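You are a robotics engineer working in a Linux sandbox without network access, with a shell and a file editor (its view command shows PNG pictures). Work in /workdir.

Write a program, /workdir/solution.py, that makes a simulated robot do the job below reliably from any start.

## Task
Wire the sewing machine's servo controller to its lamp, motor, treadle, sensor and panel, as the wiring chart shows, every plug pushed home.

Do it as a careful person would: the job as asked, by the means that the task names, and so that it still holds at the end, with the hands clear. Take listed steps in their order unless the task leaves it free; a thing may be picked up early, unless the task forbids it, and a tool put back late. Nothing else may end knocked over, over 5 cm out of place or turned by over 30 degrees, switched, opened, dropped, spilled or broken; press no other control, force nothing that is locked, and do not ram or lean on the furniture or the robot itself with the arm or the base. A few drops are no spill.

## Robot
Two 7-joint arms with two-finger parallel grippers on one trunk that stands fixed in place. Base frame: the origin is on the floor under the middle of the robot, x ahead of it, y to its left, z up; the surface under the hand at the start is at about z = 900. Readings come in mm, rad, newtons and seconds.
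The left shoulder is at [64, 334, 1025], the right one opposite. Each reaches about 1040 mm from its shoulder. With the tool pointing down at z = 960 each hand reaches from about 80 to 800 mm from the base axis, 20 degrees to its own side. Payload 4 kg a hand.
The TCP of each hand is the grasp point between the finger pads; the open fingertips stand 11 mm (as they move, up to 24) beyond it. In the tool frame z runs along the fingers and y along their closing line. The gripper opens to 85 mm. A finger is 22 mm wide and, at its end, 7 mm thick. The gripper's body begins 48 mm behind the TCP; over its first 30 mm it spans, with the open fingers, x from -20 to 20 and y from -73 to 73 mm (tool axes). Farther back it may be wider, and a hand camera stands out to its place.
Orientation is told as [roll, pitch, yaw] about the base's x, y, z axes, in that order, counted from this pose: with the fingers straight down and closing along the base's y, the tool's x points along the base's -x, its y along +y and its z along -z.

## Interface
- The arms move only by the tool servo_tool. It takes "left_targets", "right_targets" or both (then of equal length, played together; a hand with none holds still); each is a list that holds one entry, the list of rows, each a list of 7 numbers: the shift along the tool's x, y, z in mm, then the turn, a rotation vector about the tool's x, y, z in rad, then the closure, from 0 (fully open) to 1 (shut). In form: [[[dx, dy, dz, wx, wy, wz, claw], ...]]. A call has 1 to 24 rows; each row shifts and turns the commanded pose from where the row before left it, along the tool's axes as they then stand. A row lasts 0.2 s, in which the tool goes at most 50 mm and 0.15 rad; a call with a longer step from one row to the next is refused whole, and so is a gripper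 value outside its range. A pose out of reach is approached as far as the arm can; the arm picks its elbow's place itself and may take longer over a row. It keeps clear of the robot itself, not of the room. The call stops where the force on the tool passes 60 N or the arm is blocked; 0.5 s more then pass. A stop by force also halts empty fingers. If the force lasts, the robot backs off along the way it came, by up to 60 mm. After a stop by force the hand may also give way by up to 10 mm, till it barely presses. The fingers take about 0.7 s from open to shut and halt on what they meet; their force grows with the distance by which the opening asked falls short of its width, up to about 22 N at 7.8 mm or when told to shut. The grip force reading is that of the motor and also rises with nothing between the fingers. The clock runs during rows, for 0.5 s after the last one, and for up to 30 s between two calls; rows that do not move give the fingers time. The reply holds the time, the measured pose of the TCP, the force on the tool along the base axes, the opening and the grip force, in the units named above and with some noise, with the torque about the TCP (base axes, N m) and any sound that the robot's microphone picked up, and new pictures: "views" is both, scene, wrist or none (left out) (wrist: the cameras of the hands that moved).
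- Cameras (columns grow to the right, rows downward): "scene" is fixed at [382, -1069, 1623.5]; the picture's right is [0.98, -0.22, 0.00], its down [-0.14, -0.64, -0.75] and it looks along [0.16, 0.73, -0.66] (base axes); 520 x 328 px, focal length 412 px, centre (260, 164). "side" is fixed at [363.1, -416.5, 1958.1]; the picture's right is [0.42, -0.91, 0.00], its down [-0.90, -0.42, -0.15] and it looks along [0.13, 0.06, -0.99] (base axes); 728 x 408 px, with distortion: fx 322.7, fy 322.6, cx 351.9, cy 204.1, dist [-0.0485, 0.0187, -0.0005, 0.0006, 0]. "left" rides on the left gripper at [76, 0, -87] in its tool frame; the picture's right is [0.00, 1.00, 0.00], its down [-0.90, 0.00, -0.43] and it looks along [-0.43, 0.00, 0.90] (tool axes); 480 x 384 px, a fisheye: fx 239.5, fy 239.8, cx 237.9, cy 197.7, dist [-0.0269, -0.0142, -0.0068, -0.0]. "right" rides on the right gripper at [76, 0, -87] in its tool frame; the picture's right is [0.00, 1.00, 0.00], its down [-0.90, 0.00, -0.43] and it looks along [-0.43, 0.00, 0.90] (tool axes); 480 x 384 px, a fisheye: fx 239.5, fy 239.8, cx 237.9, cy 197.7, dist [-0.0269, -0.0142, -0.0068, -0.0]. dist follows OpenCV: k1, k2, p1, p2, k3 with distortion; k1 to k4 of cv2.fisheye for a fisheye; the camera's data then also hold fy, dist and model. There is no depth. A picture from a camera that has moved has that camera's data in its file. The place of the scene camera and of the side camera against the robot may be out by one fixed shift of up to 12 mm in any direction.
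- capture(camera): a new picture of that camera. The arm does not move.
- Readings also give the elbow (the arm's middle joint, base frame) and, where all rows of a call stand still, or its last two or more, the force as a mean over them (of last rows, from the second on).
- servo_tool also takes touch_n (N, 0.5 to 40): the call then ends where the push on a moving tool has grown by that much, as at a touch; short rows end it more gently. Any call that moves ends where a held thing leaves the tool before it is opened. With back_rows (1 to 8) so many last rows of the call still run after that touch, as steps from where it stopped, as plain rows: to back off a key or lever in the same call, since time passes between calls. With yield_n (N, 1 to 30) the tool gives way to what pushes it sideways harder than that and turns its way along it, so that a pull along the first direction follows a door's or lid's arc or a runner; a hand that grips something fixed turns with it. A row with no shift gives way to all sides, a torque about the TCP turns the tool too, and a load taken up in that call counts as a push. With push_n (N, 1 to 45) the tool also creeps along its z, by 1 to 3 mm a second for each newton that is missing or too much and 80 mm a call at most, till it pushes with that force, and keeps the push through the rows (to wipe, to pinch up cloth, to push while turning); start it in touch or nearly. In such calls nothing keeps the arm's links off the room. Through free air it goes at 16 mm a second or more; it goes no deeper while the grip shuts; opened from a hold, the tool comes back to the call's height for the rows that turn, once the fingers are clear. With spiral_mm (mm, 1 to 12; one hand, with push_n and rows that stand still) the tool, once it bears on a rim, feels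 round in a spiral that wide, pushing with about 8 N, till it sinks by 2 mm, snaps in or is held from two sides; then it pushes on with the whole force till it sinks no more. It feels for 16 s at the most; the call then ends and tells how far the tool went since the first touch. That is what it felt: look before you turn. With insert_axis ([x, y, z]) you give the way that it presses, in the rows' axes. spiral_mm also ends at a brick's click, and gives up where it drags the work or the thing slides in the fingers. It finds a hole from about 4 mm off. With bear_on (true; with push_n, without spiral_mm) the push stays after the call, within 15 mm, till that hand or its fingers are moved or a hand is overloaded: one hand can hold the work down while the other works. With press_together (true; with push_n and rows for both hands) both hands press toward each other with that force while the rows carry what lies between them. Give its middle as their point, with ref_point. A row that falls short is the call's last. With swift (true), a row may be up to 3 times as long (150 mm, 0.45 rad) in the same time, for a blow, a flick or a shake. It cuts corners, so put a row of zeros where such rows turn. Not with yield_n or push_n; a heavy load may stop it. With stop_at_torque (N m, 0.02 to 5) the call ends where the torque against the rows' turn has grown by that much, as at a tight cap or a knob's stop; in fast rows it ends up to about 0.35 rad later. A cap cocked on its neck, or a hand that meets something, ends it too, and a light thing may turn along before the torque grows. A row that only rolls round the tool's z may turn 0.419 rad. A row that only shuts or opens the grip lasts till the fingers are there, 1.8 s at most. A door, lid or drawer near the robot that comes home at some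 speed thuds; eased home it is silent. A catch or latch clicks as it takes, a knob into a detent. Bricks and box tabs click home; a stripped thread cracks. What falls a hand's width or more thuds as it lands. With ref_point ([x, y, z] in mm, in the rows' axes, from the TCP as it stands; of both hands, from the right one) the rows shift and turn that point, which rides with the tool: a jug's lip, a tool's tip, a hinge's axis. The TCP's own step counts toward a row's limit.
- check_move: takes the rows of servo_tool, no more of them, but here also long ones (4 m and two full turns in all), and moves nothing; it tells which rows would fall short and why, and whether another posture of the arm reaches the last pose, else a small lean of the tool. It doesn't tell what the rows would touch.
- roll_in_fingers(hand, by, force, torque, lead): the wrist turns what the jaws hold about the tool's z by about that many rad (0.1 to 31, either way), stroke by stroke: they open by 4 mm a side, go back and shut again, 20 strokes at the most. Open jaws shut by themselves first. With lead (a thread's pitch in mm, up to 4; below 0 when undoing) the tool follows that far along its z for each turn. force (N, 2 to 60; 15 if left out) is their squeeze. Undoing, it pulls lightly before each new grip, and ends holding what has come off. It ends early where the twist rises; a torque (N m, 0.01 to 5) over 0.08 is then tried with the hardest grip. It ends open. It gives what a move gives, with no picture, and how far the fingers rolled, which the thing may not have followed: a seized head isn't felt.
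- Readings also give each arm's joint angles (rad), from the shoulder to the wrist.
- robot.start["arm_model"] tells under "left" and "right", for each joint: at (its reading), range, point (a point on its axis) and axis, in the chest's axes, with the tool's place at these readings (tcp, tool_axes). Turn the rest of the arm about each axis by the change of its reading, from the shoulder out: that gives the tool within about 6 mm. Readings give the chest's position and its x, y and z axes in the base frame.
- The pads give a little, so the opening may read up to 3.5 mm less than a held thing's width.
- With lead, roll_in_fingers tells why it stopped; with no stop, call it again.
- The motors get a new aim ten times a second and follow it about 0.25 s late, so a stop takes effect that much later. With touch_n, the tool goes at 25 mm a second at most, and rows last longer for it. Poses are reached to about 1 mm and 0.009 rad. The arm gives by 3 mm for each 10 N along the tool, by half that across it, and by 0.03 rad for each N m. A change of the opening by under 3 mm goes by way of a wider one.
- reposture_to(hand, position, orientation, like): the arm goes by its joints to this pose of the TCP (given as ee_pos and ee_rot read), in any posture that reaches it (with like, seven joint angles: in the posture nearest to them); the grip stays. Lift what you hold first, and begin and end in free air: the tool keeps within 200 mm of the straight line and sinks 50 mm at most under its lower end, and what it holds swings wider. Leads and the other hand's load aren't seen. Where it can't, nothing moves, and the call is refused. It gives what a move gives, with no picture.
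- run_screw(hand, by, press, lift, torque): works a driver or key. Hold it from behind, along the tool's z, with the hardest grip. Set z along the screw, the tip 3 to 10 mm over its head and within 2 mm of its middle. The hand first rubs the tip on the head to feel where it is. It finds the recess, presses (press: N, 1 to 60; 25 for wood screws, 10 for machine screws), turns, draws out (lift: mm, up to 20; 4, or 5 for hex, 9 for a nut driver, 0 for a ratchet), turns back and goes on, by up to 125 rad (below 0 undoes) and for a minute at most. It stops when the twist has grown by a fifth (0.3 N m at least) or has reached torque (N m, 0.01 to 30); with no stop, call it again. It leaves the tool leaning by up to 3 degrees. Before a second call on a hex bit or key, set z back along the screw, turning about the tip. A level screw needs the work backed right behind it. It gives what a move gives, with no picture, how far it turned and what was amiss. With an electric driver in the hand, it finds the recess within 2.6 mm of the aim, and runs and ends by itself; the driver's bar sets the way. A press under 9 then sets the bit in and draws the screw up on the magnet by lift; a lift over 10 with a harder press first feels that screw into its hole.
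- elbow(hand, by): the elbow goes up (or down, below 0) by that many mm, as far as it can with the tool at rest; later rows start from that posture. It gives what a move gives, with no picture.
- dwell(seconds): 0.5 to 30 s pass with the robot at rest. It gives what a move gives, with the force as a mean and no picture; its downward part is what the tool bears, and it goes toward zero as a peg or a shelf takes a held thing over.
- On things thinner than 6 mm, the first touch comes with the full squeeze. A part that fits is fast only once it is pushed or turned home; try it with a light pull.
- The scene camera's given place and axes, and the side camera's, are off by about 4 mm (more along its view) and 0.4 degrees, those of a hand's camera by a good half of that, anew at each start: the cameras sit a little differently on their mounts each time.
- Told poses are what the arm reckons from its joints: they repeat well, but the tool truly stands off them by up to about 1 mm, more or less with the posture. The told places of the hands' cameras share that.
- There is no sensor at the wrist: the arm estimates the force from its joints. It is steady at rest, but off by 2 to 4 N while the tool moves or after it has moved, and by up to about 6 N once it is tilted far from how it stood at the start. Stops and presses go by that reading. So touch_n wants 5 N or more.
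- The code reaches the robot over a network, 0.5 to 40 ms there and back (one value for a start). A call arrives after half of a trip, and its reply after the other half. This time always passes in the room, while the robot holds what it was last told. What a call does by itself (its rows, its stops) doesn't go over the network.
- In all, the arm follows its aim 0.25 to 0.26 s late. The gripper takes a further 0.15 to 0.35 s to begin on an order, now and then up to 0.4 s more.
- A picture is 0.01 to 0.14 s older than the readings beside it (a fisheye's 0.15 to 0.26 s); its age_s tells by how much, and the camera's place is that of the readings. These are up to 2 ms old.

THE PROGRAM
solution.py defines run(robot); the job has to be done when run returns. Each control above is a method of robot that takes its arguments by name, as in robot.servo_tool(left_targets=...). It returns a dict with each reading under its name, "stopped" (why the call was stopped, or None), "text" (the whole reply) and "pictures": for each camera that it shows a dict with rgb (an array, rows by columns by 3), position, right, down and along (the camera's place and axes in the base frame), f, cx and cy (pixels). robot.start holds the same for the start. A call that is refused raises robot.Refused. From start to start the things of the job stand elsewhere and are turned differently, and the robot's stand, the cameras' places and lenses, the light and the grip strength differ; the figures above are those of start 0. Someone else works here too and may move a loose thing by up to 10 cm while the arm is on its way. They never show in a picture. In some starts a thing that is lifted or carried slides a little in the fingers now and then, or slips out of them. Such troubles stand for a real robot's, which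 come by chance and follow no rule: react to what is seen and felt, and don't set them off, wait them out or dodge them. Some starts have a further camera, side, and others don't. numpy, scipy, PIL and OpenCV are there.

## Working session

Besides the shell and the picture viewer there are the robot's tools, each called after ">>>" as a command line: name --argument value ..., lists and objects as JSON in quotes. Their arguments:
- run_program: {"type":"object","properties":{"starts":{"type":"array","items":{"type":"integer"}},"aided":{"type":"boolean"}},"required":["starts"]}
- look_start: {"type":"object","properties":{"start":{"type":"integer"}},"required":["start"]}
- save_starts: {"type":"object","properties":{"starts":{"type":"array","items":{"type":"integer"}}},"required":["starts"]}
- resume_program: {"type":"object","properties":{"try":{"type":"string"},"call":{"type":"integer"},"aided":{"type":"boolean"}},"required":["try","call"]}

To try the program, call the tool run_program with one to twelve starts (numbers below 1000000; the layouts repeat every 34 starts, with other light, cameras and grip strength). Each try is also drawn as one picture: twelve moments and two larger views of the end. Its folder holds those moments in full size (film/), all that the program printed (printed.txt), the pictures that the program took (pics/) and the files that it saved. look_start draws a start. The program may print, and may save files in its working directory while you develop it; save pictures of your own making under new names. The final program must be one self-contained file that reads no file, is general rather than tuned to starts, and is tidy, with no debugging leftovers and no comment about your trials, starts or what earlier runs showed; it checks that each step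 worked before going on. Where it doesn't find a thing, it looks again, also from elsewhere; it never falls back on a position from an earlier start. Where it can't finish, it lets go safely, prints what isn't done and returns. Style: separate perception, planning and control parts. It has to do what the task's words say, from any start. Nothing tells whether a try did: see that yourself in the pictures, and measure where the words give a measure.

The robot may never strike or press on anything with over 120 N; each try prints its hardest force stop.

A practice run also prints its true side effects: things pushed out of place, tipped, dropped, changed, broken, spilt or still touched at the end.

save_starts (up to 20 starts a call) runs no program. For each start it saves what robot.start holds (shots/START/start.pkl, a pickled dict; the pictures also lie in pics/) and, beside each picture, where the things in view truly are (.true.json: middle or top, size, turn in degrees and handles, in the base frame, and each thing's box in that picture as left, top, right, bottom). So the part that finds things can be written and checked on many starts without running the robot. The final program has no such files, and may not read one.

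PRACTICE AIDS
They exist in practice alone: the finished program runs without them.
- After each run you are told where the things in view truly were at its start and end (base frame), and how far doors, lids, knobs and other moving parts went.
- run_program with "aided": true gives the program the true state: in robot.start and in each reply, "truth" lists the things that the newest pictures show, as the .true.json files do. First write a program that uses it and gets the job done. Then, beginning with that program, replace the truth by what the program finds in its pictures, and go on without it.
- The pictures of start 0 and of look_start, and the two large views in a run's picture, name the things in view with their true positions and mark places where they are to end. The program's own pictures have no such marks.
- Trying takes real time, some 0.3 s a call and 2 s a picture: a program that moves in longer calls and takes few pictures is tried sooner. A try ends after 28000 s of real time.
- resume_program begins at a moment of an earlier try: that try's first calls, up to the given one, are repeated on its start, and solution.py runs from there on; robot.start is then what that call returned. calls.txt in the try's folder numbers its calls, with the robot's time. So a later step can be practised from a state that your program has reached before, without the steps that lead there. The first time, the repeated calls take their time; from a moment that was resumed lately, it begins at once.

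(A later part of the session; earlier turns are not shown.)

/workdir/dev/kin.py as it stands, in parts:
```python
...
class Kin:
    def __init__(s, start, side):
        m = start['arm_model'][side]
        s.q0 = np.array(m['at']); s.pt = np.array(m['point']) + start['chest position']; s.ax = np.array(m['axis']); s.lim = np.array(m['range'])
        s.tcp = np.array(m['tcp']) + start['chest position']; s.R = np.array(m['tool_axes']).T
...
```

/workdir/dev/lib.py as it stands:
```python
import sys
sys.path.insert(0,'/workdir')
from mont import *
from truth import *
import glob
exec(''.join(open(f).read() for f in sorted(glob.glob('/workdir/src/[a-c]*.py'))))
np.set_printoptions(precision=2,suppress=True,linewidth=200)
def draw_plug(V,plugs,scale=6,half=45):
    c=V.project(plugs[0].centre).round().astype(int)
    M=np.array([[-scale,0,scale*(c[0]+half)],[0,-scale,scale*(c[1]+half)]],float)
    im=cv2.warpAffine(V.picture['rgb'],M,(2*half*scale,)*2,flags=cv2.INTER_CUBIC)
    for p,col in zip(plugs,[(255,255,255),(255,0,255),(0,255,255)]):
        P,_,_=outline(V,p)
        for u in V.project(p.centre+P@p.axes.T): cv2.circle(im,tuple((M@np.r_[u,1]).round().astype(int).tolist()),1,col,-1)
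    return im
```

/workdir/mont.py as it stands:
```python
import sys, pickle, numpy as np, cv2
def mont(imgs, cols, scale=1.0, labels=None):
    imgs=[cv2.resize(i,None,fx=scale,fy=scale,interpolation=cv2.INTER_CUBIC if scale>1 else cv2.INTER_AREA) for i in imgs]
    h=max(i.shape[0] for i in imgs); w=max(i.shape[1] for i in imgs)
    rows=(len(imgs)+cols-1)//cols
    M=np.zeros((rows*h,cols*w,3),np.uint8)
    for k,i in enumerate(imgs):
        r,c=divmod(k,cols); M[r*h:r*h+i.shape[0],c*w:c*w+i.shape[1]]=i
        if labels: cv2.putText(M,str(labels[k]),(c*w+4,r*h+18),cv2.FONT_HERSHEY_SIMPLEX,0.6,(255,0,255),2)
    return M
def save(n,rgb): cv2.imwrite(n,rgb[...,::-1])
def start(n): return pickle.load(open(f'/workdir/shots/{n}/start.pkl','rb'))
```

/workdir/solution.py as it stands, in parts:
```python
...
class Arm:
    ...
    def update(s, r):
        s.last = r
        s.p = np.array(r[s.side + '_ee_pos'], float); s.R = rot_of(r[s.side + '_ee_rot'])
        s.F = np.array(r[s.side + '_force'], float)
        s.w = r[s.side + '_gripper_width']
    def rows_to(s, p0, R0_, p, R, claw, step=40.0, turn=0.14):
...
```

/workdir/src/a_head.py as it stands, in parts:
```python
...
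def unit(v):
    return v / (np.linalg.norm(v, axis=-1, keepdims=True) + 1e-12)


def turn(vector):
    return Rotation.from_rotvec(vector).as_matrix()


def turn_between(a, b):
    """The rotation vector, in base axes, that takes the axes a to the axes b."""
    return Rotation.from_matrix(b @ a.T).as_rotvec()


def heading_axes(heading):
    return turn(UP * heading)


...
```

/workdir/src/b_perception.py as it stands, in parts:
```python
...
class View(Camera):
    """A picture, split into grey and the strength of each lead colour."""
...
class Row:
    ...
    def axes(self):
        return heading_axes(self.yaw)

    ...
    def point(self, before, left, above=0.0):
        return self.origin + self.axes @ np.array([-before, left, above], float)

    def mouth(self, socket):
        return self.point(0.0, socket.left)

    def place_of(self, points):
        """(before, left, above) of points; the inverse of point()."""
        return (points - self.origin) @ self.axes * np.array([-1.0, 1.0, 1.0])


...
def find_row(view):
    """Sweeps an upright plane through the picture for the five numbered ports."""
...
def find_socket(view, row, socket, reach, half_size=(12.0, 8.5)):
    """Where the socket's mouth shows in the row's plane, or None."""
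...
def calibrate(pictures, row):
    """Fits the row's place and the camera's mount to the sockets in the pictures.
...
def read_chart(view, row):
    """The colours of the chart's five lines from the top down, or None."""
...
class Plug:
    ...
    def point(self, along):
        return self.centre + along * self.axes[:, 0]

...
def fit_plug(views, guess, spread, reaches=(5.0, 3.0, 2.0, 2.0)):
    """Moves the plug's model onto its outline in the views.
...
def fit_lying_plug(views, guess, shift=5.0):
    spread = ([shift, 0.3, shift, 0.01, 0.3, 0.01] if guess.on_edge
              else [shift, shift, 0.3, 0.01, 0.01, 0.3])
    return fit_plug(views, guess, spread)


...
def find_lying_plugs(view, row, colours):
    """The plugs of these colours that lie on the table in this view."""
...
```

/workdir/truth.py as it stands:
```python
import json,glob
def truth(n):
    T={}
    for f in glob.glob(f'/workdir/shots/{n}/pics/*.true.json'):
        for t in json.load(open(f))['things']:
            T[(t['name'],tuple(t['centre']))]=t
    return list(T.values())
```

View /workdir/v/a.png

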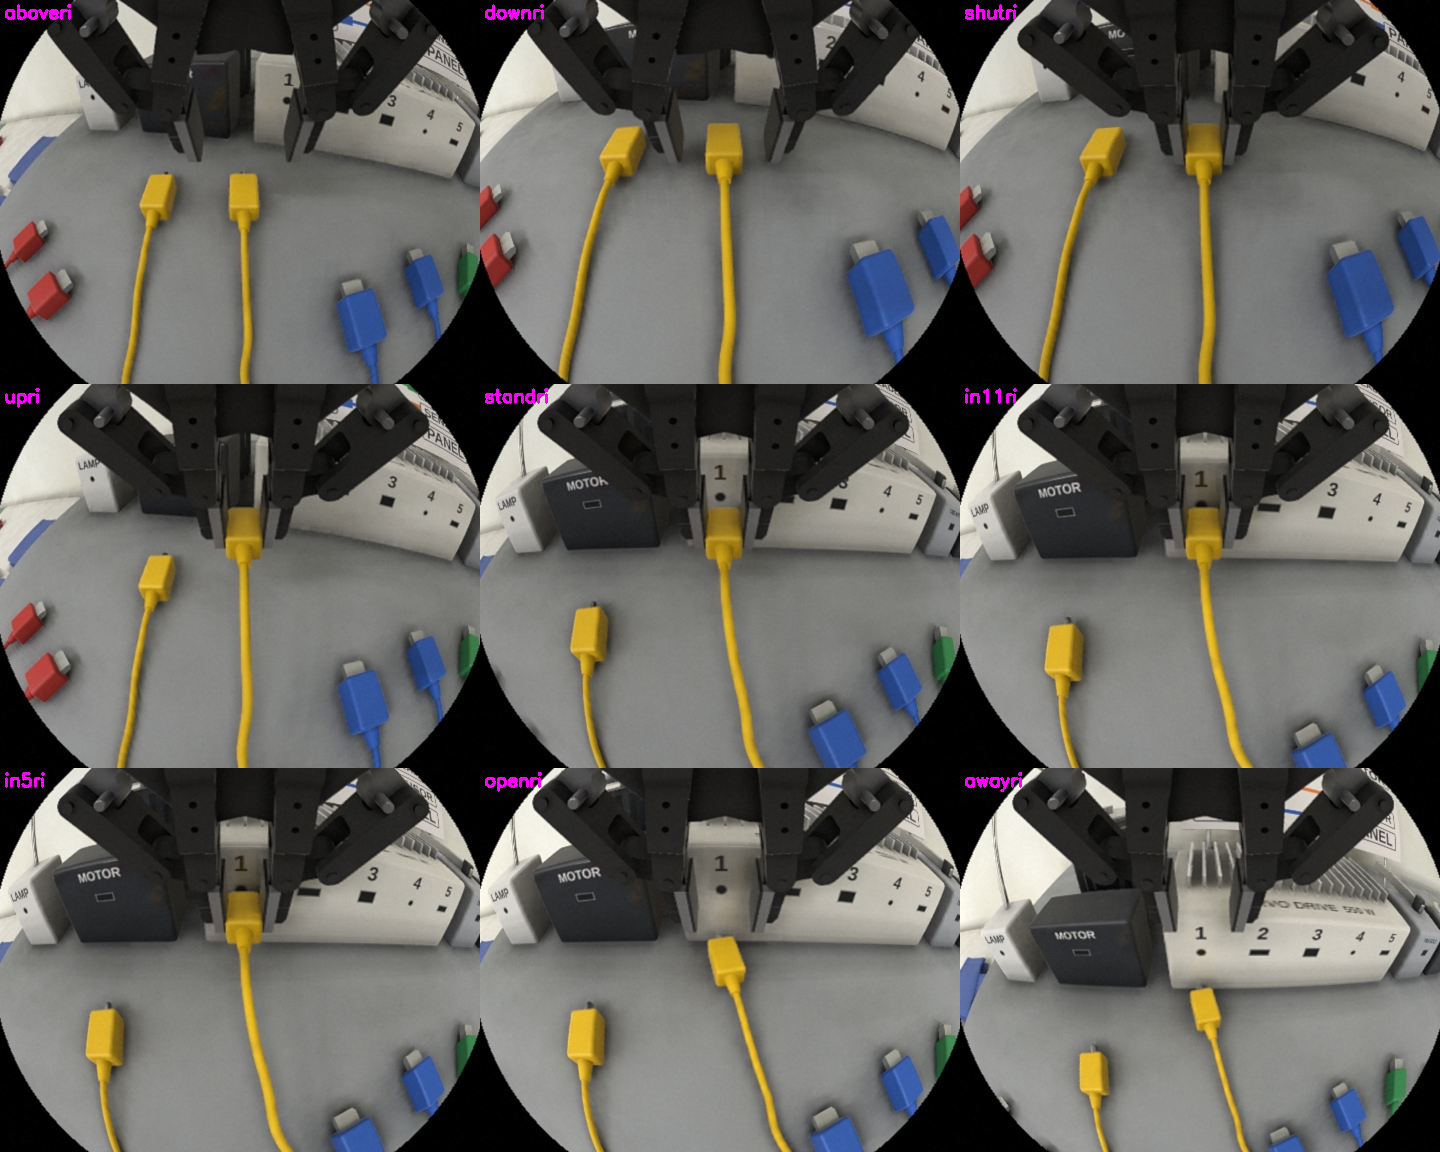

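```bash
cd /workdir; cat > dev/t_hand.py <<'EOF'
from lib import *
o,y,mount=pickle.load(open('dev/cal0.pkl','rb')); row=Row(o,y)
S={s[0]:s for s in pickle.load(open('runs/004_start0/survey.pkl','rb'))}
ims=[]
V=View(S['aboveri'][1],mount)
P=find_lying_plugs(V,row,['yellow']); p=min(P,key=lambda p:p.centre[1])
print(p.centre,np.degrees(p.heading),p.support)
V2=View(S['downri'][1],mount)
q=fit_lying_plug([V2],p); print(q.centre,np.degrees(q.heading),q.support)
q=fit_lying_plug([V,V2],p); print(q.centre,np.degrees(q.heading),q.support)
q2=fit_plug([V,V2],q,[3,3,3,.1,.1,.1]); print(q2.centre,np.degrees(Rotation.from_matrix(q2.axes).as_rotvec()),q2.support)
s=S['shutri']; c=s[3].T@(q.centre-s[2]); A=s[3].T@q.axes
for n in ('shutri','upri','standri','in11ri','in5ri'):
    s=S[n]; V=View(s[1],mount)
    g=Plug('yellow',s[2]+s[3]@c,s[3]@A)
    for spread in ([1,1,1,.02,.03,.02],[5,1,5,.02,.2,.02],[1,1,.1,.02,.2,.02]):
        f=fit_plug([V],g,spread)
        print(n,(f.centre-g.centre)@g.axes,np.degrees(Rotation.from_matrix(g.axes.T@f.axes).as_rotvec()),round(f.support,2),'rms %.2f'%np.sqrt(np.median(f.res**2)),'tip',(f.point(25)-g.point(25))@g.axes)
    ims.append(draw_plug(V,[g,f]))
    if n=='standri': print('socket',find_socket(V,row,PORTS[0],3,(7,6)),row.mouth(PORTS[0]),find_socket.score, 'tip',f.point(25))
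save('v/a.png',mont(ims,3))
EOF
export PYTHONPATH=/workdir/dev:$PYTHONPATH; python dev/t_hand.py
```

```text
[ 568.54 -256.87  907.4 ] 12.40135329467484 1.0
[ 568.42 -256.46  907.17] 13.202989345824678 0.835820895522388
[ 568.86 -256.71  906.97] 12.361816141214502 0.9791666666666666
[ 570.47 -256.44  905.49] [-0.12 -2.33 12.29] 1.0
shutri [ 0.3   0.33 -0.51] [-0.45 -0.17  0.61] 0.87 rms 0.21 tip [ 0.3   0.6  -0.44]
shutri [ 1.94  0.21 -1.78] [-0.08 -2.15  0.43] 0.94 rms 0.21 tip [ 1.92  0.39 -0.84]
shutri [-0.32  0.37 -0.02] [-0.49  0.58  0.65] 0.85 rms 0.27 tip [-0.33  0.65 -0.27]
upri [ 0.64  0.41 -0.28] [-0.07 -0.91  0.41] 0.87 rms 0.23 tip [0.64 0.59 0.11]
upri [ 2.74  0.33 -1.91] [ 0.02 -3.84  0.3 ] 0.9 rms 0.26 tip [ 2.68  0.46 -0.24]
upri [ 0.29  0.45 -0.02] [-0.   -0.8   0.51] 0.84 rms 0.25 tip [0.28 0.68 0.33]
standri [ 0.71  0.32 -0.51] [-0.17 -0.61  0.07] 0.91 rms 0.14 tip [ 0.71  0.35 -0.25]
standri [ 2.17  0.25 -1.64] [-0.06 -2.48  0.05] 0.93 rms 0.20 tip [ 2.15  0.27 -0.56]
standri [ 0.1   0.3  -0.02] [-0.1   0.05 -0.04] 0.87 rms 0.16 tip [ 0.1   0.28 -0.04]
socket [ 644.05 -277.63  946.27] [ 644.05 -277.44  946.87] 0.9839377403259277 tip [ 630.2  -279.35  943.47]
in11ri [ 0.57  0.44 -0.28] [-0.05 -1.2  -0.3 ] 0.84 rms 0.19 tip [0.57 0.31 0.25]
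in11ri [ 2.06  0.33 -1.44] [-0.04 -3.39 -0.4 ] 0.9 rms 0.15 tip [2.02 0.16 0.04]
in11ri [ 0.24  0.42 -0.02] [ 0.03 -1.16 -0.37] 0.84 rms 0.21 tip [0.23 0.26 0.49]
in5ri [ 0.65 -0.08 -0.34] [ 0.11 -1.18 -0.35] 0.82 rms 0.19 tip [ 0.64 -0.24  0.17]
in5ri [ 2.48 -0.06 -1.77] [-0.02 -3.78 -0.07] 0.89 rms 0.18 tip [ 2.42 -0.09 -0.12]
in5ri [ 0.22 -0.07 -0.02] [ 0.16 -1.   -0.35] 0.81 rms 0.25 tip [ 0.22 -0.22  0.42]
```

View /workdir/v/a.png

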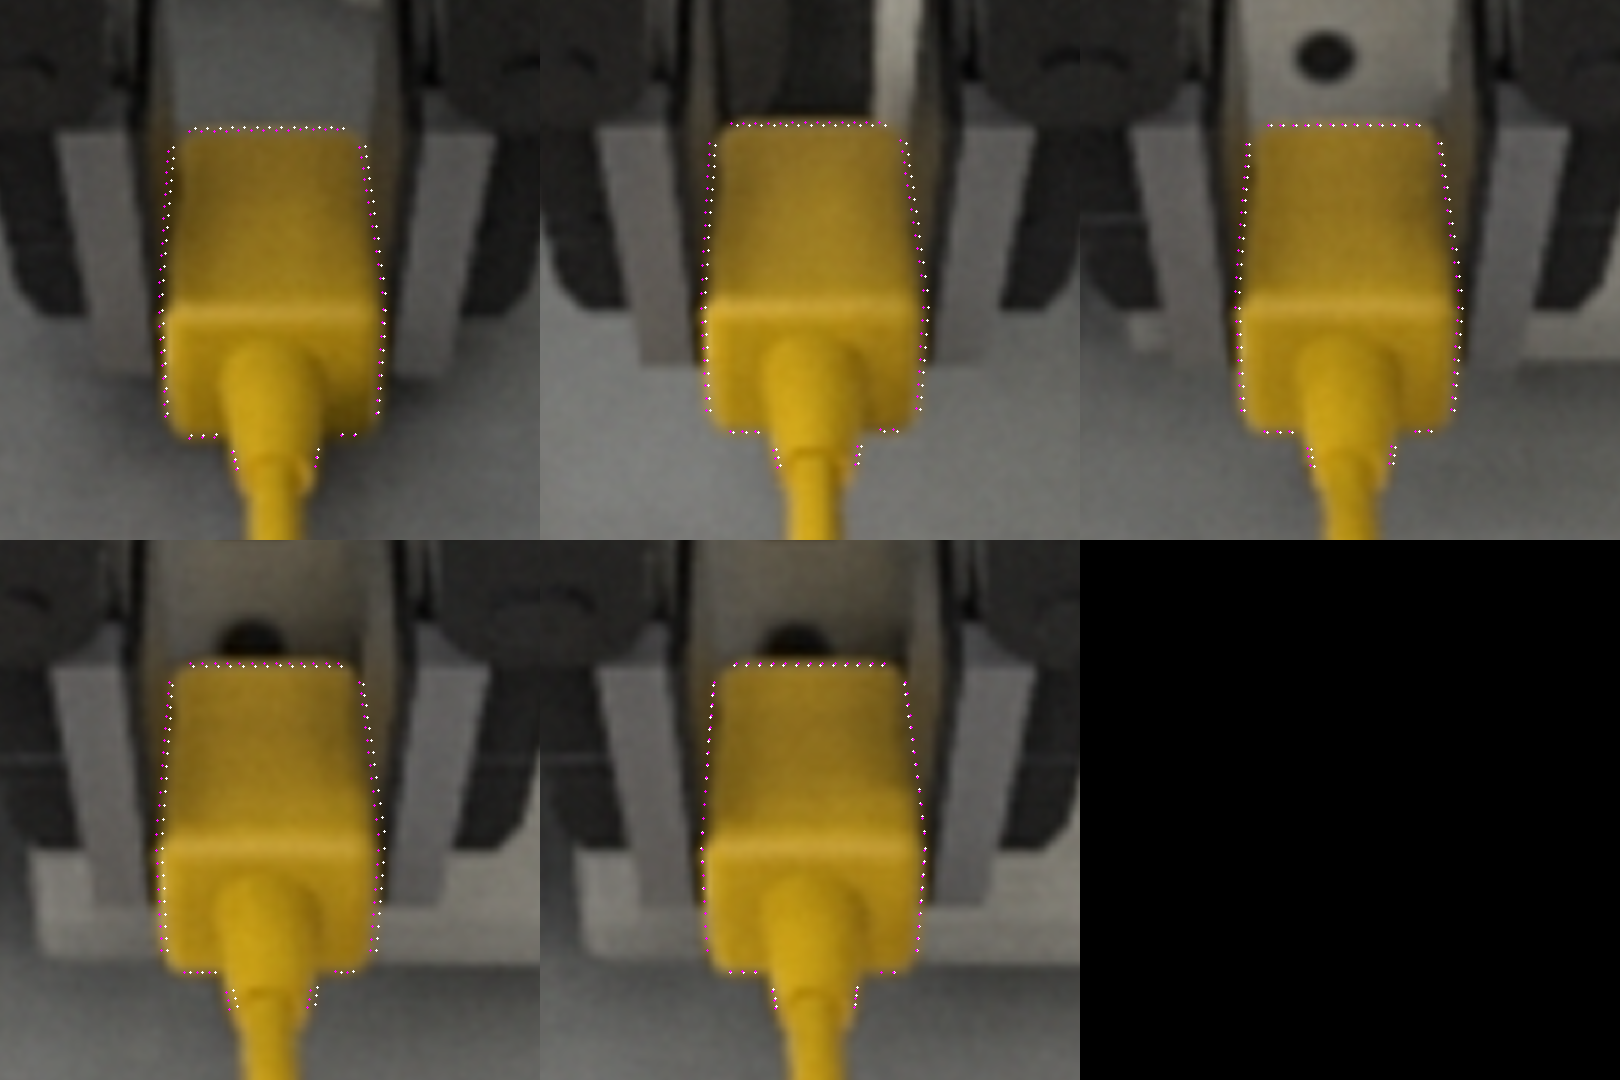

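```bash
cd /workdir; df -h . | tail -1; ls runs/009_start0/pics | head -8; ls runs/009_start0/pics | wc -l; du -sh runs/009_start0/pics; cat runs/009_start0/calls.txt | head -8; cat runs/009_start0/printed.txt | cut -c1-200; python - <<'EOF'
import pickle,numpy as np
s=pickle.load(open('/workdir/shots/0/start.pkl','rb'))
m=s['arm_model']['right']
for k,v in m.items(): print(k,np.round(v,3).tolist())
print([k for k in s])
print({k:v for k,v in s['pictures']['right'].items() if k!='rgb'})
EOF
```

```text
/dev/vda        252G  1.7G   80G   3% /
000_left.json
000_left.png
000_right.json
000_right.png
000_scene.json
000_scene.png
000_side.json
000_side.png
40
5.2M	runs/009_start0/pics
1 2.8 s servo_tool
2 14.9 s reposture_to
3 16.1 s servo_tool
4 16.1 s capture
5 17.6 s servo_tool
6 17.7 s capture
7 19.8 s servo_tool
8 19.8 s capture
direct 14.9 [118.4 131.7  24.2] [ -0.22 -20.23   0.24] [-1.64  0.33 -2.11  1.6  -2.7  -1.4  -0.45] [36.1, -461.0, 1424.1] None [ 0.6 -0.4  0. ]
first 16.1 [0.4 0.3 0.1] [-0.11 -0.11  0.13] [-1.65  0.34 -2.09  1.7  -2.69 -1.31 -0.47] [34.9, -463.1, 1424.0] None [ 1.6 -1.5 -0.7]
a 17.6 [-0.9  0.6 -1. ] [ 0.   0.4 -0.4] [-1.38  0.36 -1.66  1.71 -2.66 -1.15 -0.36] [74.9, -471.9, 1421.1] None [1.5 0.1 0.1]
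b 19.8 [-0.2 -0.3  1.6] [ 0.27 -0.11 -0.02] [-0.42  0.3  -1.25  1.6  -2.58 -1.22 -0.91] [166.0, -387.9, 1427.9] None [0.6 0.3 0.3]
c 21.6 [-0.3  0.2 -0.6] [ 0.   -0.05  0.4 ] [-0.09  0.62 -0.99  1.51 -2.3  -1.11 -1.06] [298.3, -360.9, 1371.0] None [ 1.  -0.5 -0.4]
d 23.2 [-0.2 -0.4  0.3] [-0.   -0.11 -0.11] [-0.37  0.56 -1.07  1.63 -2.34 -1.03 -0.92] [262.2, -417.0, 1384.0] None [1.4 0.9 0. ]
d2 25.1 [-0.4  0.5  0.7] [-0.31  0.22 -0.03] [ 0.    0.58 -0.81  1.47 -2.35 -1.26 -1.57] [284.9, -337.0, 1379.9] None [ 0.8 -1.6  0.8]
e 27.1 [ 0.2 -0.9 -1.2] [ 0.16 -0.28  0.06] [-0.71  0.56 -1.17  1.7  -2.37 -0.96 -0.69] [220.2, -479.9, 1384.1] None [0.6 1.  0.4]
f 28.7 [-0.9  0.9 -0.4] [ 0.11  0.12 -0.08] [-0.95  0.61 -1.22  1.67 -2.4  -0.98 -0.45] [189.9, -527.0, 1373.1] None [ 0.3 -0.5  1.1]
f2 30.7 [ 0.3 -0.8  0.5] [-0.17  0.24 -0.11] [-1.15  0.87 -1.45  1.5  -2.39 -1.2   0.34] [180.0, -624.0, 1301.0] None [0.8 1.5 0. ]
f3 32.9 [-0.3  0.4  0.2] [ 0.22 -0.22  0.01] [-1.28  0.38 -1.3   2.05 -2.29 -0.36 -0.58] [93.1, -477.1, 1417.9] None [ 3.3  0.3 -1.1]
f4 35.1 [ 0.3 -0.5 -0.4] [0.   0.   0.17] [-0.65  0.73 -1.06  1.18 -2.52 -1.55 -0.29] [276.0, -503.9, 1341.0] None [ 0.6 -0.5  0.2]
g 37.1 [-0.9  0.3  0.5] [0.   0.18 0.  ] [-1.16  0.72 -1.17  1.47 -2.46 -1.04 -0.04] [159.9, -585.0, 1345.0] None [2.8 1.  0.6]
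h 38.7 [0.3 0.1 0.3] [-0.05 -0.23  0.09] [-1.22  0.84 -1.16  1.25 -2.44 -1.15  0.17] [158.2, -624.0, 1309.9] None [ 0.9 -0.7 -0.2]
i 40.6 [ 0.5  1.4 -0.7] [-0.27  0.   -0.1 ] [-1.53  0.56 -1.42  1.47 -2.63 -1.23  0.14] [58.0, -548.0, 1385.0] None [ 1.4 -1.8 -0.3]
j 42.6 [-0.3  0.2 -0.2] [ 0.13  0.26 -0.08] [-1.54  0.97 -1.48  1.34 -2.45 -1.42  0.93] [58.1, -674.1, 1267.6] None [ 1.3  0.1 -1.3]
k 47.2 [ 0.9 -0.2 -0.2] [-0.12 -0.56 -0.01] [ 0.36  0.57 -0.84  1.49 -2.37 -1.41 -2.03] [273.0, -258.0, 1381.1] None [ 0.5 -0.9  0.9]
at [-1.044, -0.103, -0.49, 1.59, -0.049, 1.644, -2.591]
range [[-3.054, 3.054], [-2.199, 2.199], [-3.054, 3.054], [0.035, 2.531], [-3.054, 3.054], [-2.042, 2.042], [-3.054, 3.054]]
point [[60.0, -330.0, -128.4], [55.4, -332.7, 0.0], [39.0, -317.2, 209.3], [31.5, -293.1, 418.2], [211.7, -397.0, 432.8], [301.7, -452.4, 440.4], [301.6, -452.0, 272.9]]
axis [[0.0, 0.0, 1.0], [0.864, 0.503, 0.0], [0.052, -0.089, -0.995], [0.528, 0.848, -0.048], [-0.849, 0.524, -0.071], [0.526, 0.851, 0.0], [0.001, -0.001, 1.0]]Traceback (most recent call last):
  File "<stdin>", line 4, in <module>
    return _wrapfunc(a, 'round', decimals=decimals, out=out)
    return _wrapit(obj, method, *args, **kwds)
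    result = getattr(arr, method)(*args, **kwds)
numpy._core._exceptions._UFuncOutputCastingError: Cannot cast ufunc 'multiply' output from dtype('float64') to dtype('bool') with casting rule 'same_kind'
```

```bash
cd /workdir; cat > src/c_planning.py <<'EOF'


# ======================================================================================
# Planning
# ======================================================================================

GRIP_DEPTH = 21.0               # from the TCP to the grip point, near the ends of the shut fingers
LEAN = math.radians(20)         # fingers toward the fronts, so that the wrist stays clear of them
POINTING_DOWN = np.diag([-1.0, 1.0, -1.0])
TRAVEL_ABOVE = 65.0             # heights over the sockets: of the empty hand, and of a carried plug
CARRY_ABOVE = 21.0
TRAVEL_BEFORE = 70.0
STANDOFF = 15.0                 # from a plug's tip to its socket, where the two are lined up


def hand_axes(heading, lean=LEAN):
    return heading_axes(heading) @ turn([0.0, -lean, 0.0]) @ POINTING_DOWN


def wiring_from(colours):
    """The colour that each socket takes, from the colours of the chart's lines."""
    return {socket: colour for colour, *ends in zip(colours, PORTS, DEVICES) for socket in ends}


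def choose_job(plugs, wanted, row):
    order = ["red", "yellow", "green", "orange", "blue"]
    for colour in order:
        sockets = sorted((s for s, c in wanted.items() if c == colour), key=lambda s: s.left)
        own = sorted((p for p in plugs if p.colour == colour), key=lambda p: row.place_of(p.centre)[1])
        if sockets and len(own) >= len(sockets):
            pairs = list(zip(own, sockets))
            return min(pairs, key=lambda j: np.linalg.norm(j[0].centre - row.mouth(j[1])))
    return None
EOF
cat > src/d_control.py <<'EOF'


# ======================================================================================
# Control
# ======================================================================================

FULL_OPENING = 85.2
NO_MOVE = np.zeros(3)
# A posture of the right arm in which its wrist has room to turn both ways.
WORK_POINT = np.array([420.0, -320.0, 1180.0])
WORK_POSTURE = [-1.73, 0.3, -2.11, 1.69, -2.74, -1.29, -0.41]
ELBOW_SWING = 0.65
LOG = []  #DBG


class Trouble(Exception):
    """A step that did not work."""


class Arm:
    """One arm, moved by its grip point."""

    def __init__(self, robot, side):
        self.robot, self.side = robot, side
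        self.opening = FULL_OPENING
        model = robot.start["arm_model"][side]
        self.shoulder = np.add(model["point"][1], robot.start["chest position"])
        self.wrist_depth = np.linalg.norm(np.subtract(model["tcp"], model["point"][5]))
        self.note(robot.start)

    def note(self, reply):
        def reading(name):
            return np.array(reply[f"{self.side}_{name}"], float)

        self.axes = Rotation.from_euler("xyz", reading("ee_rot")).as_matrix() @ POINTING_DOWN
        self.point = reading("ee_pos") + GRIP_DEPTH * self.axes[:, 2]
        self.force = reading("force")
        self.width = float(reading("gripper_width"))
        self.elbow = reading("elbow")
        self.text = reply.get("text", "")
        self.stopped = reply.get("stopped")
        self.reply = reply  #DBG
        self.calls = getattr(self, "calls", -1) + 1  #DBG
        for line in self.text.split("\n") if self.calls else []:  #DBG
            if not line.startswith(("clock", "left_", "right_", "chest", "pictures", "truth")) and "snap" not in line: say("   >>", line[:200])  #DBG
        say.clock = reply["clock"]  #DBG

    def shift(self, shift=NO_MOVE, rotation=NO_MOVE, step=40.0, rest=0, **options):
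        """Shifts the grip point in a straight line and turns the hand about it."""
        count = max(1, math.ceil(max(np.linalg.norm(shift) / step, np.linalg.norm(rotation) / 0.14)))
        closure = 1.0 - self.opening / FULL_OPENING
        rows, axes = [], self.axes
        for _ in range(count):
            turned = turn(rotation / count) @ axes
            stride = shift / count - GRIP_DEPTH * (turned[:, 2] - axes[:, 2])
            rows.append([*(stride @ axes), *(rotation / count @ axes), closure])
            axes = turned
        rows = np.array(rows + [[0.0] * 6 + [closure]] * rest).tolist()
        for first in range(0, len(rows), 24):
            targets = {f"{self.side}_targets": [rows[first:first + 24]]}
            self.note(self.robot.servo_tool(**targets, **options))
            if self.stopped:
                break

    def go(self, point, axes=None, **options):
        axes = self.axes if axes is None else axes
        self.shift(point - self.point, turn_between(self.axes, axes), **options)
        if self.stopped:
            raise Trouble(f"the {self.side} arm was stopped: {self.stopped}")

    def is_at(self, point, axes, within):
        return (np.linalg.norm(point - self.point) < within
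                and np.linalg.norm(turn_between(self.axes, axes)) < 0.02 * within)

    def settle(self, point, axes, within=0.6):
        """Goes there and corrects what the arm falls short by."""
        for _ in range(4):
            if self.is_at(point, axes, within):
                return
            self.go(point, axes, step=15.0, rest=1)
        if not self.is_at(point, axes, 3.0):
            raise Trouble(f"the {self.side} arm does not reach {point.round()}")

    def travel(self, point, axes):
        """Goes there in short legs, between which the elbow is kept swung outward."""
        start, start_axes = self.point, self.axes
        rotation = turn_between(start_axes, axes)
        legs = math.ceil(max(np.linalg.norm(point - start) / 130.0, np.linalg.norm(rotation) / 0.7, 1))
        for share in np.arange(1, legs + 1) / legs:
            self.tend_elbow()
            self.go(start + share * (point - start), turn(share * rotation) @ start_axes,
                    rest=int(share == 1))
        self.settle(point, axes, within=3.0)

    def tend_elbow(self):
        reach = unit(self.point - (GRIP_DEPTH + self.wrist_depth) * self.axes[:, 2] - self.shoulder)
        top = unit(UP - reach * reach[2])
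        up, out = np.array([top, np.cross(reach, top)]) @ (self.elbow - self.shoulder)
        swing = math.atan2(out, up)
        if abs(swing - ELBOW_SWING) > 0.22 and swing > 0.0:
            rise = (math.hypot(up, out) * math.cos(ELBOW_SWING) - up) * top[2]
            before = self.point  #DBG
            self.note(self.robot.elbow(hand=self.side, by=float(rise)))
            up, out = np.array([top, np.cross(reach, top)]) @ (self.elbow - self.shoulder)  #DBG
            say("elbow %.2f -> %.2f" % (swing, math.atan2(out, up)), self.point - before)  #DBG
        if swing <= 0: say("SWING", swing)  #DBG

    def take_work_posture(self):
        self.note(self.robot.reposture_to(hand=self.side, position=WORK_POINT.tolist(),
                                          orientation=[0.0, -LEAN, 0.0], like=WORK_POSTURE))

    def set_opening(self, opening):
        self.opening = opening
        self.shift(rest=3)

    def picture(self, label=""):
        reply = self.robot.capture(camera=self.side)
        self.calls += 1  #DBG
        LOG.append((label, reply["pictures"][self.side], self.point, self.axes, reply.get("truth"), self.calls + 1))  #DBG
        return reply["pictures"][self.side]

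    def own(self, plug):
        """A plug's pose in the hand's axes; placed() is the inverse."""
        return Plug(plug.colour, (plug.centre - self.point) @ self.axes, self.axes.T @ plug.axes)

    def placed(self, held):
        return Plug(held.colour, self.point + self.axes @ held.centre, self.axes @ held.axes)


def say(*what):  #DBG
    print("[%6.1f #%d]" % (getattr(say, "clock", 0), len(LOG)), *what)  #DBG


def pose_for(held, centre, axes):
    """The grip point and the hand's axes that put the held plug there."""
    hand = axes @ held.axes.T
    return centre - hand @ held.centre, hand


class Wirer:
    def __init__(self, robot):
        self.robot = robot
        self.arm = Arm(robot, "right")
        self.mount = np.zeros(6)
        self.row = None
        self.wiring = {}
        self.done = set()
        self.loose = []

    def view(self, label=""):
        return View(self.arm.picture(label), self.mount)

    def go_over(self, before, left, above, heading=0.0, lean=LEAN):
        self.arm.travel(self.row.point(before, left, above), hand_axes(self.row.yaw + heading, lean))

    def get_ready(self):
        Arm(self.robot, "left").go(np.array([360.0, 330.0, 1210.0]), hand_axes(0.5, 0.0))
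        self.arm.take_work_posture()

    def survey(self):
        pictures = []
        for x, y in ((420, -320), (400, -270), (400, -370), (470, -300), (350, -340)):
            self.arm.travel(np.array([x, y, 1130.0]), hand_axes(0.0))
            view = self.view("row")
            pictures.append(view.picture)
            self.row = find_row(view)
            if self.row:
                break
        else:
            raise Trouble("the controller was not found")
        for before, left, above, lean in ((170, 0, 210, 0.9), (200, -60, 230, 1.0), (130, 60, 200, 0.8)):
            self.go_over(before, left, above, lean=lean)
            view = self.view("chart")
            colours = read_chart(view, self.row)
            if colours:
                break
        else:
            raise Trouble("the chart could not be read")
        say(colours)  #DBG
        self.wiring = wiring_from(colours)
        for place in ((160, 220, 130), (70, 255, 45), (75, 170, 45, -0.6), (65, 60, 45), (160, 0, 130),
                      (75, -100, 45, 0.6), (65, -210, 45), (65, -300, 45), (160, -220, 130)):
            self.go_over(*place)
            pictures.append(self.arm.picture("survey"))
        self.row, self.mount, seen = calibrate(pictures, self.row)
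        say("seen", len(seen))  #DBG
        for picture in (pictures[-9], pictures[-5], pictures[-1]):
            self.remember(View(picture, self.mount))

    def wanted(self):
        return {socket: colour for socket, colour in self.wiring.items() if socket not in self.done}

    def remember(self, view):
        found = find_lying_plugs(view, self.row, set(self.wanted().values()))
        found = [p for p in found if self.row.place_of(p.centre)[0] > 20]
        self.loose = found + [old for old in self.loose
                              if all(new.colour != old.colour or np.linalg.norm(new.centre - old.centre) > 25
                                     for new in found)]
        return found

    def look_round(self):
        self.loose = []
        lefts = [220, 0, -220]
        for left in lefts if self.row.place_of(self.arm.point)[1] > 0 else lefts[::-1]:
            self.go_over(160, left, 130)
            self.remember(self.view("round"))

    def pick(self, plug):
        arm = self.arm
        arm.opening = 44.0
        axes = hand_axes(plug.heading)
        point = plug.centre + (TRAVEL_ABOVE + SOCKET_HEIGHT - 8) * UP
        arm.travel(point, axes)
        view = self.view("high")
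        found = [p for p in self.remember(view) if p.colour == plug.colour]
        if not found:
            raise Trouble("plug is gone")
        plug = min(found, key=lambda p: np.linalg.norm(p.centre - plug.centre))
        axes = hand_axes(plug.heading)
        arm.travel(plug.point(-1.5) + 48 * UP, axes)
        view = self.view("hover")
        plug = fit_lying_plug([view], plug)
        say("hover", plug.centre, round(math.degrees(plug.heading), 1), round(plug.support, 2))  #DBG
        if plug.support < 0.5:
            raise Trouble("plug is gone")
        axes = hand_axes(plug.heading)
        point = plug.point(-1.5) + 0.7 * UP
        arm.go(point + 22 * UP, axes, step=15)
        arm.go(point, axes, step=5, touch_n=10)
        arm.settle(point, axes)
        force = arm.force  #DBG
        arm.set_opening(0.0)
        self.loose = [p for p in self.loose if np.linalg.norm(p.centre - plug.centre) > 15]
        view = self.view("shut")
        held = fit_plug([view], plug, [3, 3, 0.2, 0.02, 0.01, 0.1])
        say("shut", arm.width, force, arm.force, (held.centre - plug.centre) @ plug.axes, np.degrees(turn_between(plug.axes, held.axes)), round(held.support, 2))  #DBG
        if not 17.0 < arm.width < 20.5 or held.support < 0.5:
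            raise Trouble("bad grip")
        return arm.own(held)

    def carry(self, held, socket):
        arm, row = self.arm, self.row
        before, left, _ = row.place_of(arm.point)
        arm.go(row.point(before, left, CARRY_ABOVE), step=20)
        axes = pose_for(held, NO_MOVE, row.axes)[1]
        if before < TRAVEL_BEFORE:
            arm.go(row.point(TRAVEL_BEFORE, left, CARRY_ABOVE), step=20)
        arm.travel(row.point(TRAVEL_BEFORE, socket.left, CARRY_ABOVE), axes)
        before = BODY[0] + socket.connector.length + STANDOFF
        arm.settle(*pose_for(held, row.point(before, socket.left), row.axes))

    def line_up(self, held, socket):
        arm, row = self.arm, self.row
        view = self.view("standoff")
        guess = arm.placed(held)
        plug = fit_plug([view], guess, [1, 1, 0.7, 0.02, 0.04, 0.03])
        loose = fit_plug([view], guess, [5, 1, 5, 0.02, 0.2, 0.03])  #DBG
        mouth = find_socket(view, row, socket, 2.5, (min(9.0, socket.connector.width / 2 + 4), socket.connector.height / 2 + 2.5))
        for p in (plug, loose): say("standoff", arm.width, (p.centre - guess.centre) @ guess.axes, np.degrees(turn_between(guess.axes, p.axes)), round(p.support, 2), "tip", (p.point(25) - guess.point(25)) @ guess.axes)  #DBG
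        say("socket", None if mouth is None else mouth - row.mouth(socket), round(find_socket.score, 2))  #DBG
        if plug.support < 0.5:
            raise Trouble("plug lost")
        return arm.own(plug), row.mouth(socket) if mouth is None else mouth

    def push(self, held, mouth, length):
        arm, inward = self.arm, self.row.axes[:, 0]
        arm.settle(*pose_for(held, mouth - (BODY[0] + length + 3.0) * inward, self.row.axes), within=0.4)
        say("ready", arm.placed(held).point(BODY[0] + length) - mouth)  #DBG
        free = arm.force
        snapped, travel = False, 0.0
        trace = []  #DBG
        while travel < length + 20:
            felt = arm.force - free
            side = felt - inward * (felt @ inward)
            arm.shift(2.0 * inward + 0.1 * side * (np.linalg.norm(side) > 3))
            travel += 2.0
            snapped |= "snap" in arm.text
            push = (free - arm.force) @ inward
            gap = (mouth - arm.placed(held).point(BODY[0])) @ inward
            trace.append("%.1f/%.0f%s" % (gap, push, "*" * ("snap" in arm.text)))  #DBG
            if push > (16 if snapped else 13 if gap > length - 2.5 else 28):
                break
        say("push", " ".join(trace), arm.force - free, arm.placed(held).point(BODY[0]) - mouth)  #DBG
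        arm.shift(-push / 2.3 * inward, step=3)
        say("relax", arm.force - free)  #DBG
        return snapped

    def wire(self, plug, socket):
        arm = self.arm
        say("JOB", plug.colour, socket.name, self.row.place_of(plug.centre), round(math.degrees(plug.heading)))  #DBG
        held = self.pick(plug)
        for _ in range(3):
            self.carry(held, socket) if _ == 0 else None
            held, mouth = self.line_up(held, socket)
            if self.push(held, mouth, socket.connector.length):
                break
            arm.shift(-12 * self.row.axes[:, 0], step=4)
            arm.settle(*pose_for(held, self.row.point(BODY[0] + socket.connector.length + STANDOFF, socket.left), self.row.axes))
        else:
            raise Trouble("no snap")
        arm.set_opening(30.0)
        arm.go(arm.point - 40 * arm.axes[:, 2], step=15, rest=1)
        view = self.view("seated")
        guess = Plug(plug.colour, self.row.point(BODY[0], socket.left), self.row.axes)
        fit = fit_plug([view], guess, [3, 1, 0.3, 0.02, 0.02, 0.02])
        say("seated", fit.centre - guess.centre, round(fit.support, 2))  #DBG
        self.done.add(socket)
        self.go_over(TRAVEL_BEFORE, socket.left, TRAVEL_ABOVE)

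    def let_go(self):
        self.arm.set_opening(40.0)
        before, left, _ = self.row.place_of(self.arm.point)
        self.arm.go(self.row.point(before + 10, left, TRAVEL_ABOVE), step=20)

    def work(self):
        self.get_ready()
        self.survey()
        troubles = 0
        while self.wanted() and troubles < 4:
            job = choose_job(self.loose, self.wanted(), self.row)
            try:
                if not job:
                    raise Trouble("no plug")
                self.wire(*job)
            except Trouble as trouble:
                say("TROUBLE", trouble)  #DBG
                troubles += 1
                self.let_go()
                self.look_round()
        self.look_round()  #DBG
        print("open:", [s.name for s in self.wanted()])


def run(robot):
    np.set_printoptions(precision=1, suppress=True, linewidth=200)  #DBG
    wirer = Wirer(robot)
    try:
        wirer.work()
    finally:
        pickle.dump(dict(log=LOG, row=wirer.row and (wirer.row.origin, wirer.row.yaw), mount=wirer.mount), open("log.pkl", "wb"))  #DBG
        print("\n" * 30)  #DBG
EOF
cat > build.py <<'EOF'
import sys, glob, re
text = ''.join(open(f).read() for f in sorted(glob.glob('/workdir/src/[a-z]_*.py')))
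if 'final' in sys.argv:
    text = ''.join(l for l in text.splitlines(True) if not l.rstrip().endswith('#DBG'))
    text = re.sub(r'\n{4,}', '\n\n\n', text)
compile(text, 'solution.py', 'exec')
open('/workdir/solution.py', 'w').write(text)
print(len(text.splitlines()), 'lines')
EOF
python build.py
```

```text
837 lines
```

>>> run_program --starts '[0]'

```text
start 0: the program ran to its end; ended at 432 s after 427 calls; force stops 0; side effects: none; picture: runs/010_start0/film.png
truly, at the start (base frame, mm): yellow lead middle [444.0, -254.0, 903.0]; yellow plug middle [555.0, -199.0, 908.0], turned -78.0 degrees; yellow plug middle [568.0, -257.0, 908.0], turned -78.0 degrees; red lead middle [357.0, -71.0, 903.0]; red plug middle [479.0, -98.0, 908.0], turned -116.0 degrees; red plug middle [452.0, -151.0, 908.0], turned -116.0 degrees; green lead middle [387.0, -442.0, 904.0]; green plug middle [520.0, -447.0, 908.0], turned -107.0 degrees; green plug middle [489.0, -504.0, 908.0], turned -99.0 degrees; orange lead middle [366.0, -624.0, 903.0]; orange plug middle [476.0, -560.0, 908.0], turned -73.0 degrees; orange plug middle [493.0, -617.0, 908.0], turned -73.0 degrees; blue lead middle [389.0, -401.0, 904.0]; blue plug middle [491.0, -337.0, 908.0], turned -72.0 degrees; blue plug middle [516.0, -388.0, 908.0], turned -74.0 degrees; cone of thread middle [100.0, -720.0, 908.0], turned -90.0 degrees
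truly, at the end (base frame, mm): yellow lead middle [519.0, -176.0, 926.0]; yellow plug middle [626.0, -70.0, 949.0], turned -85.0 degrees; yellow plug middle [628.0, -278.0, 948.0], turned -90.0 degrees; red lead middle [594.0, -159.0, 954.0]; red plug middle [633.0, -138.0, 909.0], turned -171.0 degrees; red plug middle [626.0, -320.0, 948.0], turned -97.0 degrees; green lead middle [530.0, -486.0, 935.0]; green plug middle [629.0, -368.0, 948.0], turned -90.0 degrees; green plug middle [629.0, -543.0, 948.0], turned -90.0 degrees; orange lead middle [541.0, -555.0, 927.0]; orange plug middle [630.0, -413.0, 948.0], turned -89.0 degrees; orange plug middle [630.0, -623.0, 948.0], turned -90.0 degrees; blue lead middle [551.0, -579.0, 936.0]; blue plug middle [627.0, -458.0, 948.0], turned -88.0 degrees; blue plug middle [627.0, -706.0, 948.0], turned -94.0 degrees
 -1.3] 0.86 tip [ 0.1 -0.4 -1.5]
[ 405.9 #60] standoff 19.2 [ 2.2 -0.1 -2. ] [ 0.3  1.1 -1.8] 0.94 tip [ 2.2 -0.8 -2.4]
[ 405.9 #60] socket [-0.   0.4 -0.9] 0.98
[ 405.9 #60]    >> right joints allow a turn about the tool's z of: [3.491, -2.967]
[ 406.9 #60]    >> right joints allow a turn about the tool's z of: [3.491, -2.967]
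[ 407.8 #60]    >> right joints allow a turn about the tool's z of: [3.491, -2.967]
[ 408.8 #60]    >> right joints allow a turn about the tool's z of: [3.491, -2.967]
[ 409.7 #60] ready [-2.8  0.1  0.7]
[ 409.7 #60]    >> right joints allow a turn about the tool's z of: [3.491, -2.967]
[ 410.4 #60]    >> right joints allow a turn about the tool's z of: [3.491, -2.967]
[ 411.1 #60]    >> right joints allow a turn about the tool's z of: [3.491, -2.967]
[ 411.9 #60]    >> right joints allow a turn about the tool's z of: [3.491, -2.967]
[ 412.6 #60]    >> right joints allow a turn about the tool's z of: [3.491, -2.967]
[ 413.4 #60]    >> right joints allow a turn about the tool's z of: [3.491, -2.967]
[ 414.1 #60]    >> right joints allow a turn about the tool's z of: [3.491, -2.967]
[ 414.8 #60]    >> right joints allow a turn about the tool's z of: [3.491, -2.967]
[ 415.6 #60]    >> right joints allow a turn about the tool's z of: [3.491, -2.967]
[ 416.3 #60]    >> right joints allow a turn about the tool's z of: [3.491, -2.967]
[ 417.0 #60] push 9.8/2 8.5/0 7.5/2 6.5/5 5.4/8 4.5/11 3.9/13 0.5/9* 0.2/12 0.1/17 [-16.7   2.5   1.3] [-0.1  0.4  0.8]
[ 417.0 #60]    >> right joints allow a turn about the tool's z of: [3.491, -2.967]
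[ 418.2 #60] relax [-3.7 -1.2 -0.6]
[ 418.2 #60]    >> right joints allow a turn about the tool's z of: [3.491, -2.967]
[ 419.9 #60]    >> right joints allow a turn about the tool's z of: [3.491, -2.967]
[ 421.2 #61] seated [-1.1  1.6 -0.1] 0.86
[ 421.2 #61]    >> right joints allow a turn about the tool's z of: [3.665, -2.967]
[ 422.5 #61]    >> right joints allow a turn about the tool's z of: [3.491, -3.142]
[ 423.6 #61]    >> right joints allow a turn about the tool's z of: [3.491, -3.316]
[ 424.9 #62]    >> right joints allow a turn about the tool's z of: [3.316, -3.84]
[ 426.1 #62]    >> right joints allow a turn about the tool's z of: [2.967, -4.014]
[ 427.5 #63]    >> right joints allow a turn about the tool's z of: [2.618, -4.363]
[ 430.1 #63] elbow 0.32 -> 0.64 [ 0.1 -0.2 -0.2]
[ 430.1 #63]    >> right joints allow a turn about the tool's z of: [2.269, -4.538]
open: []
```

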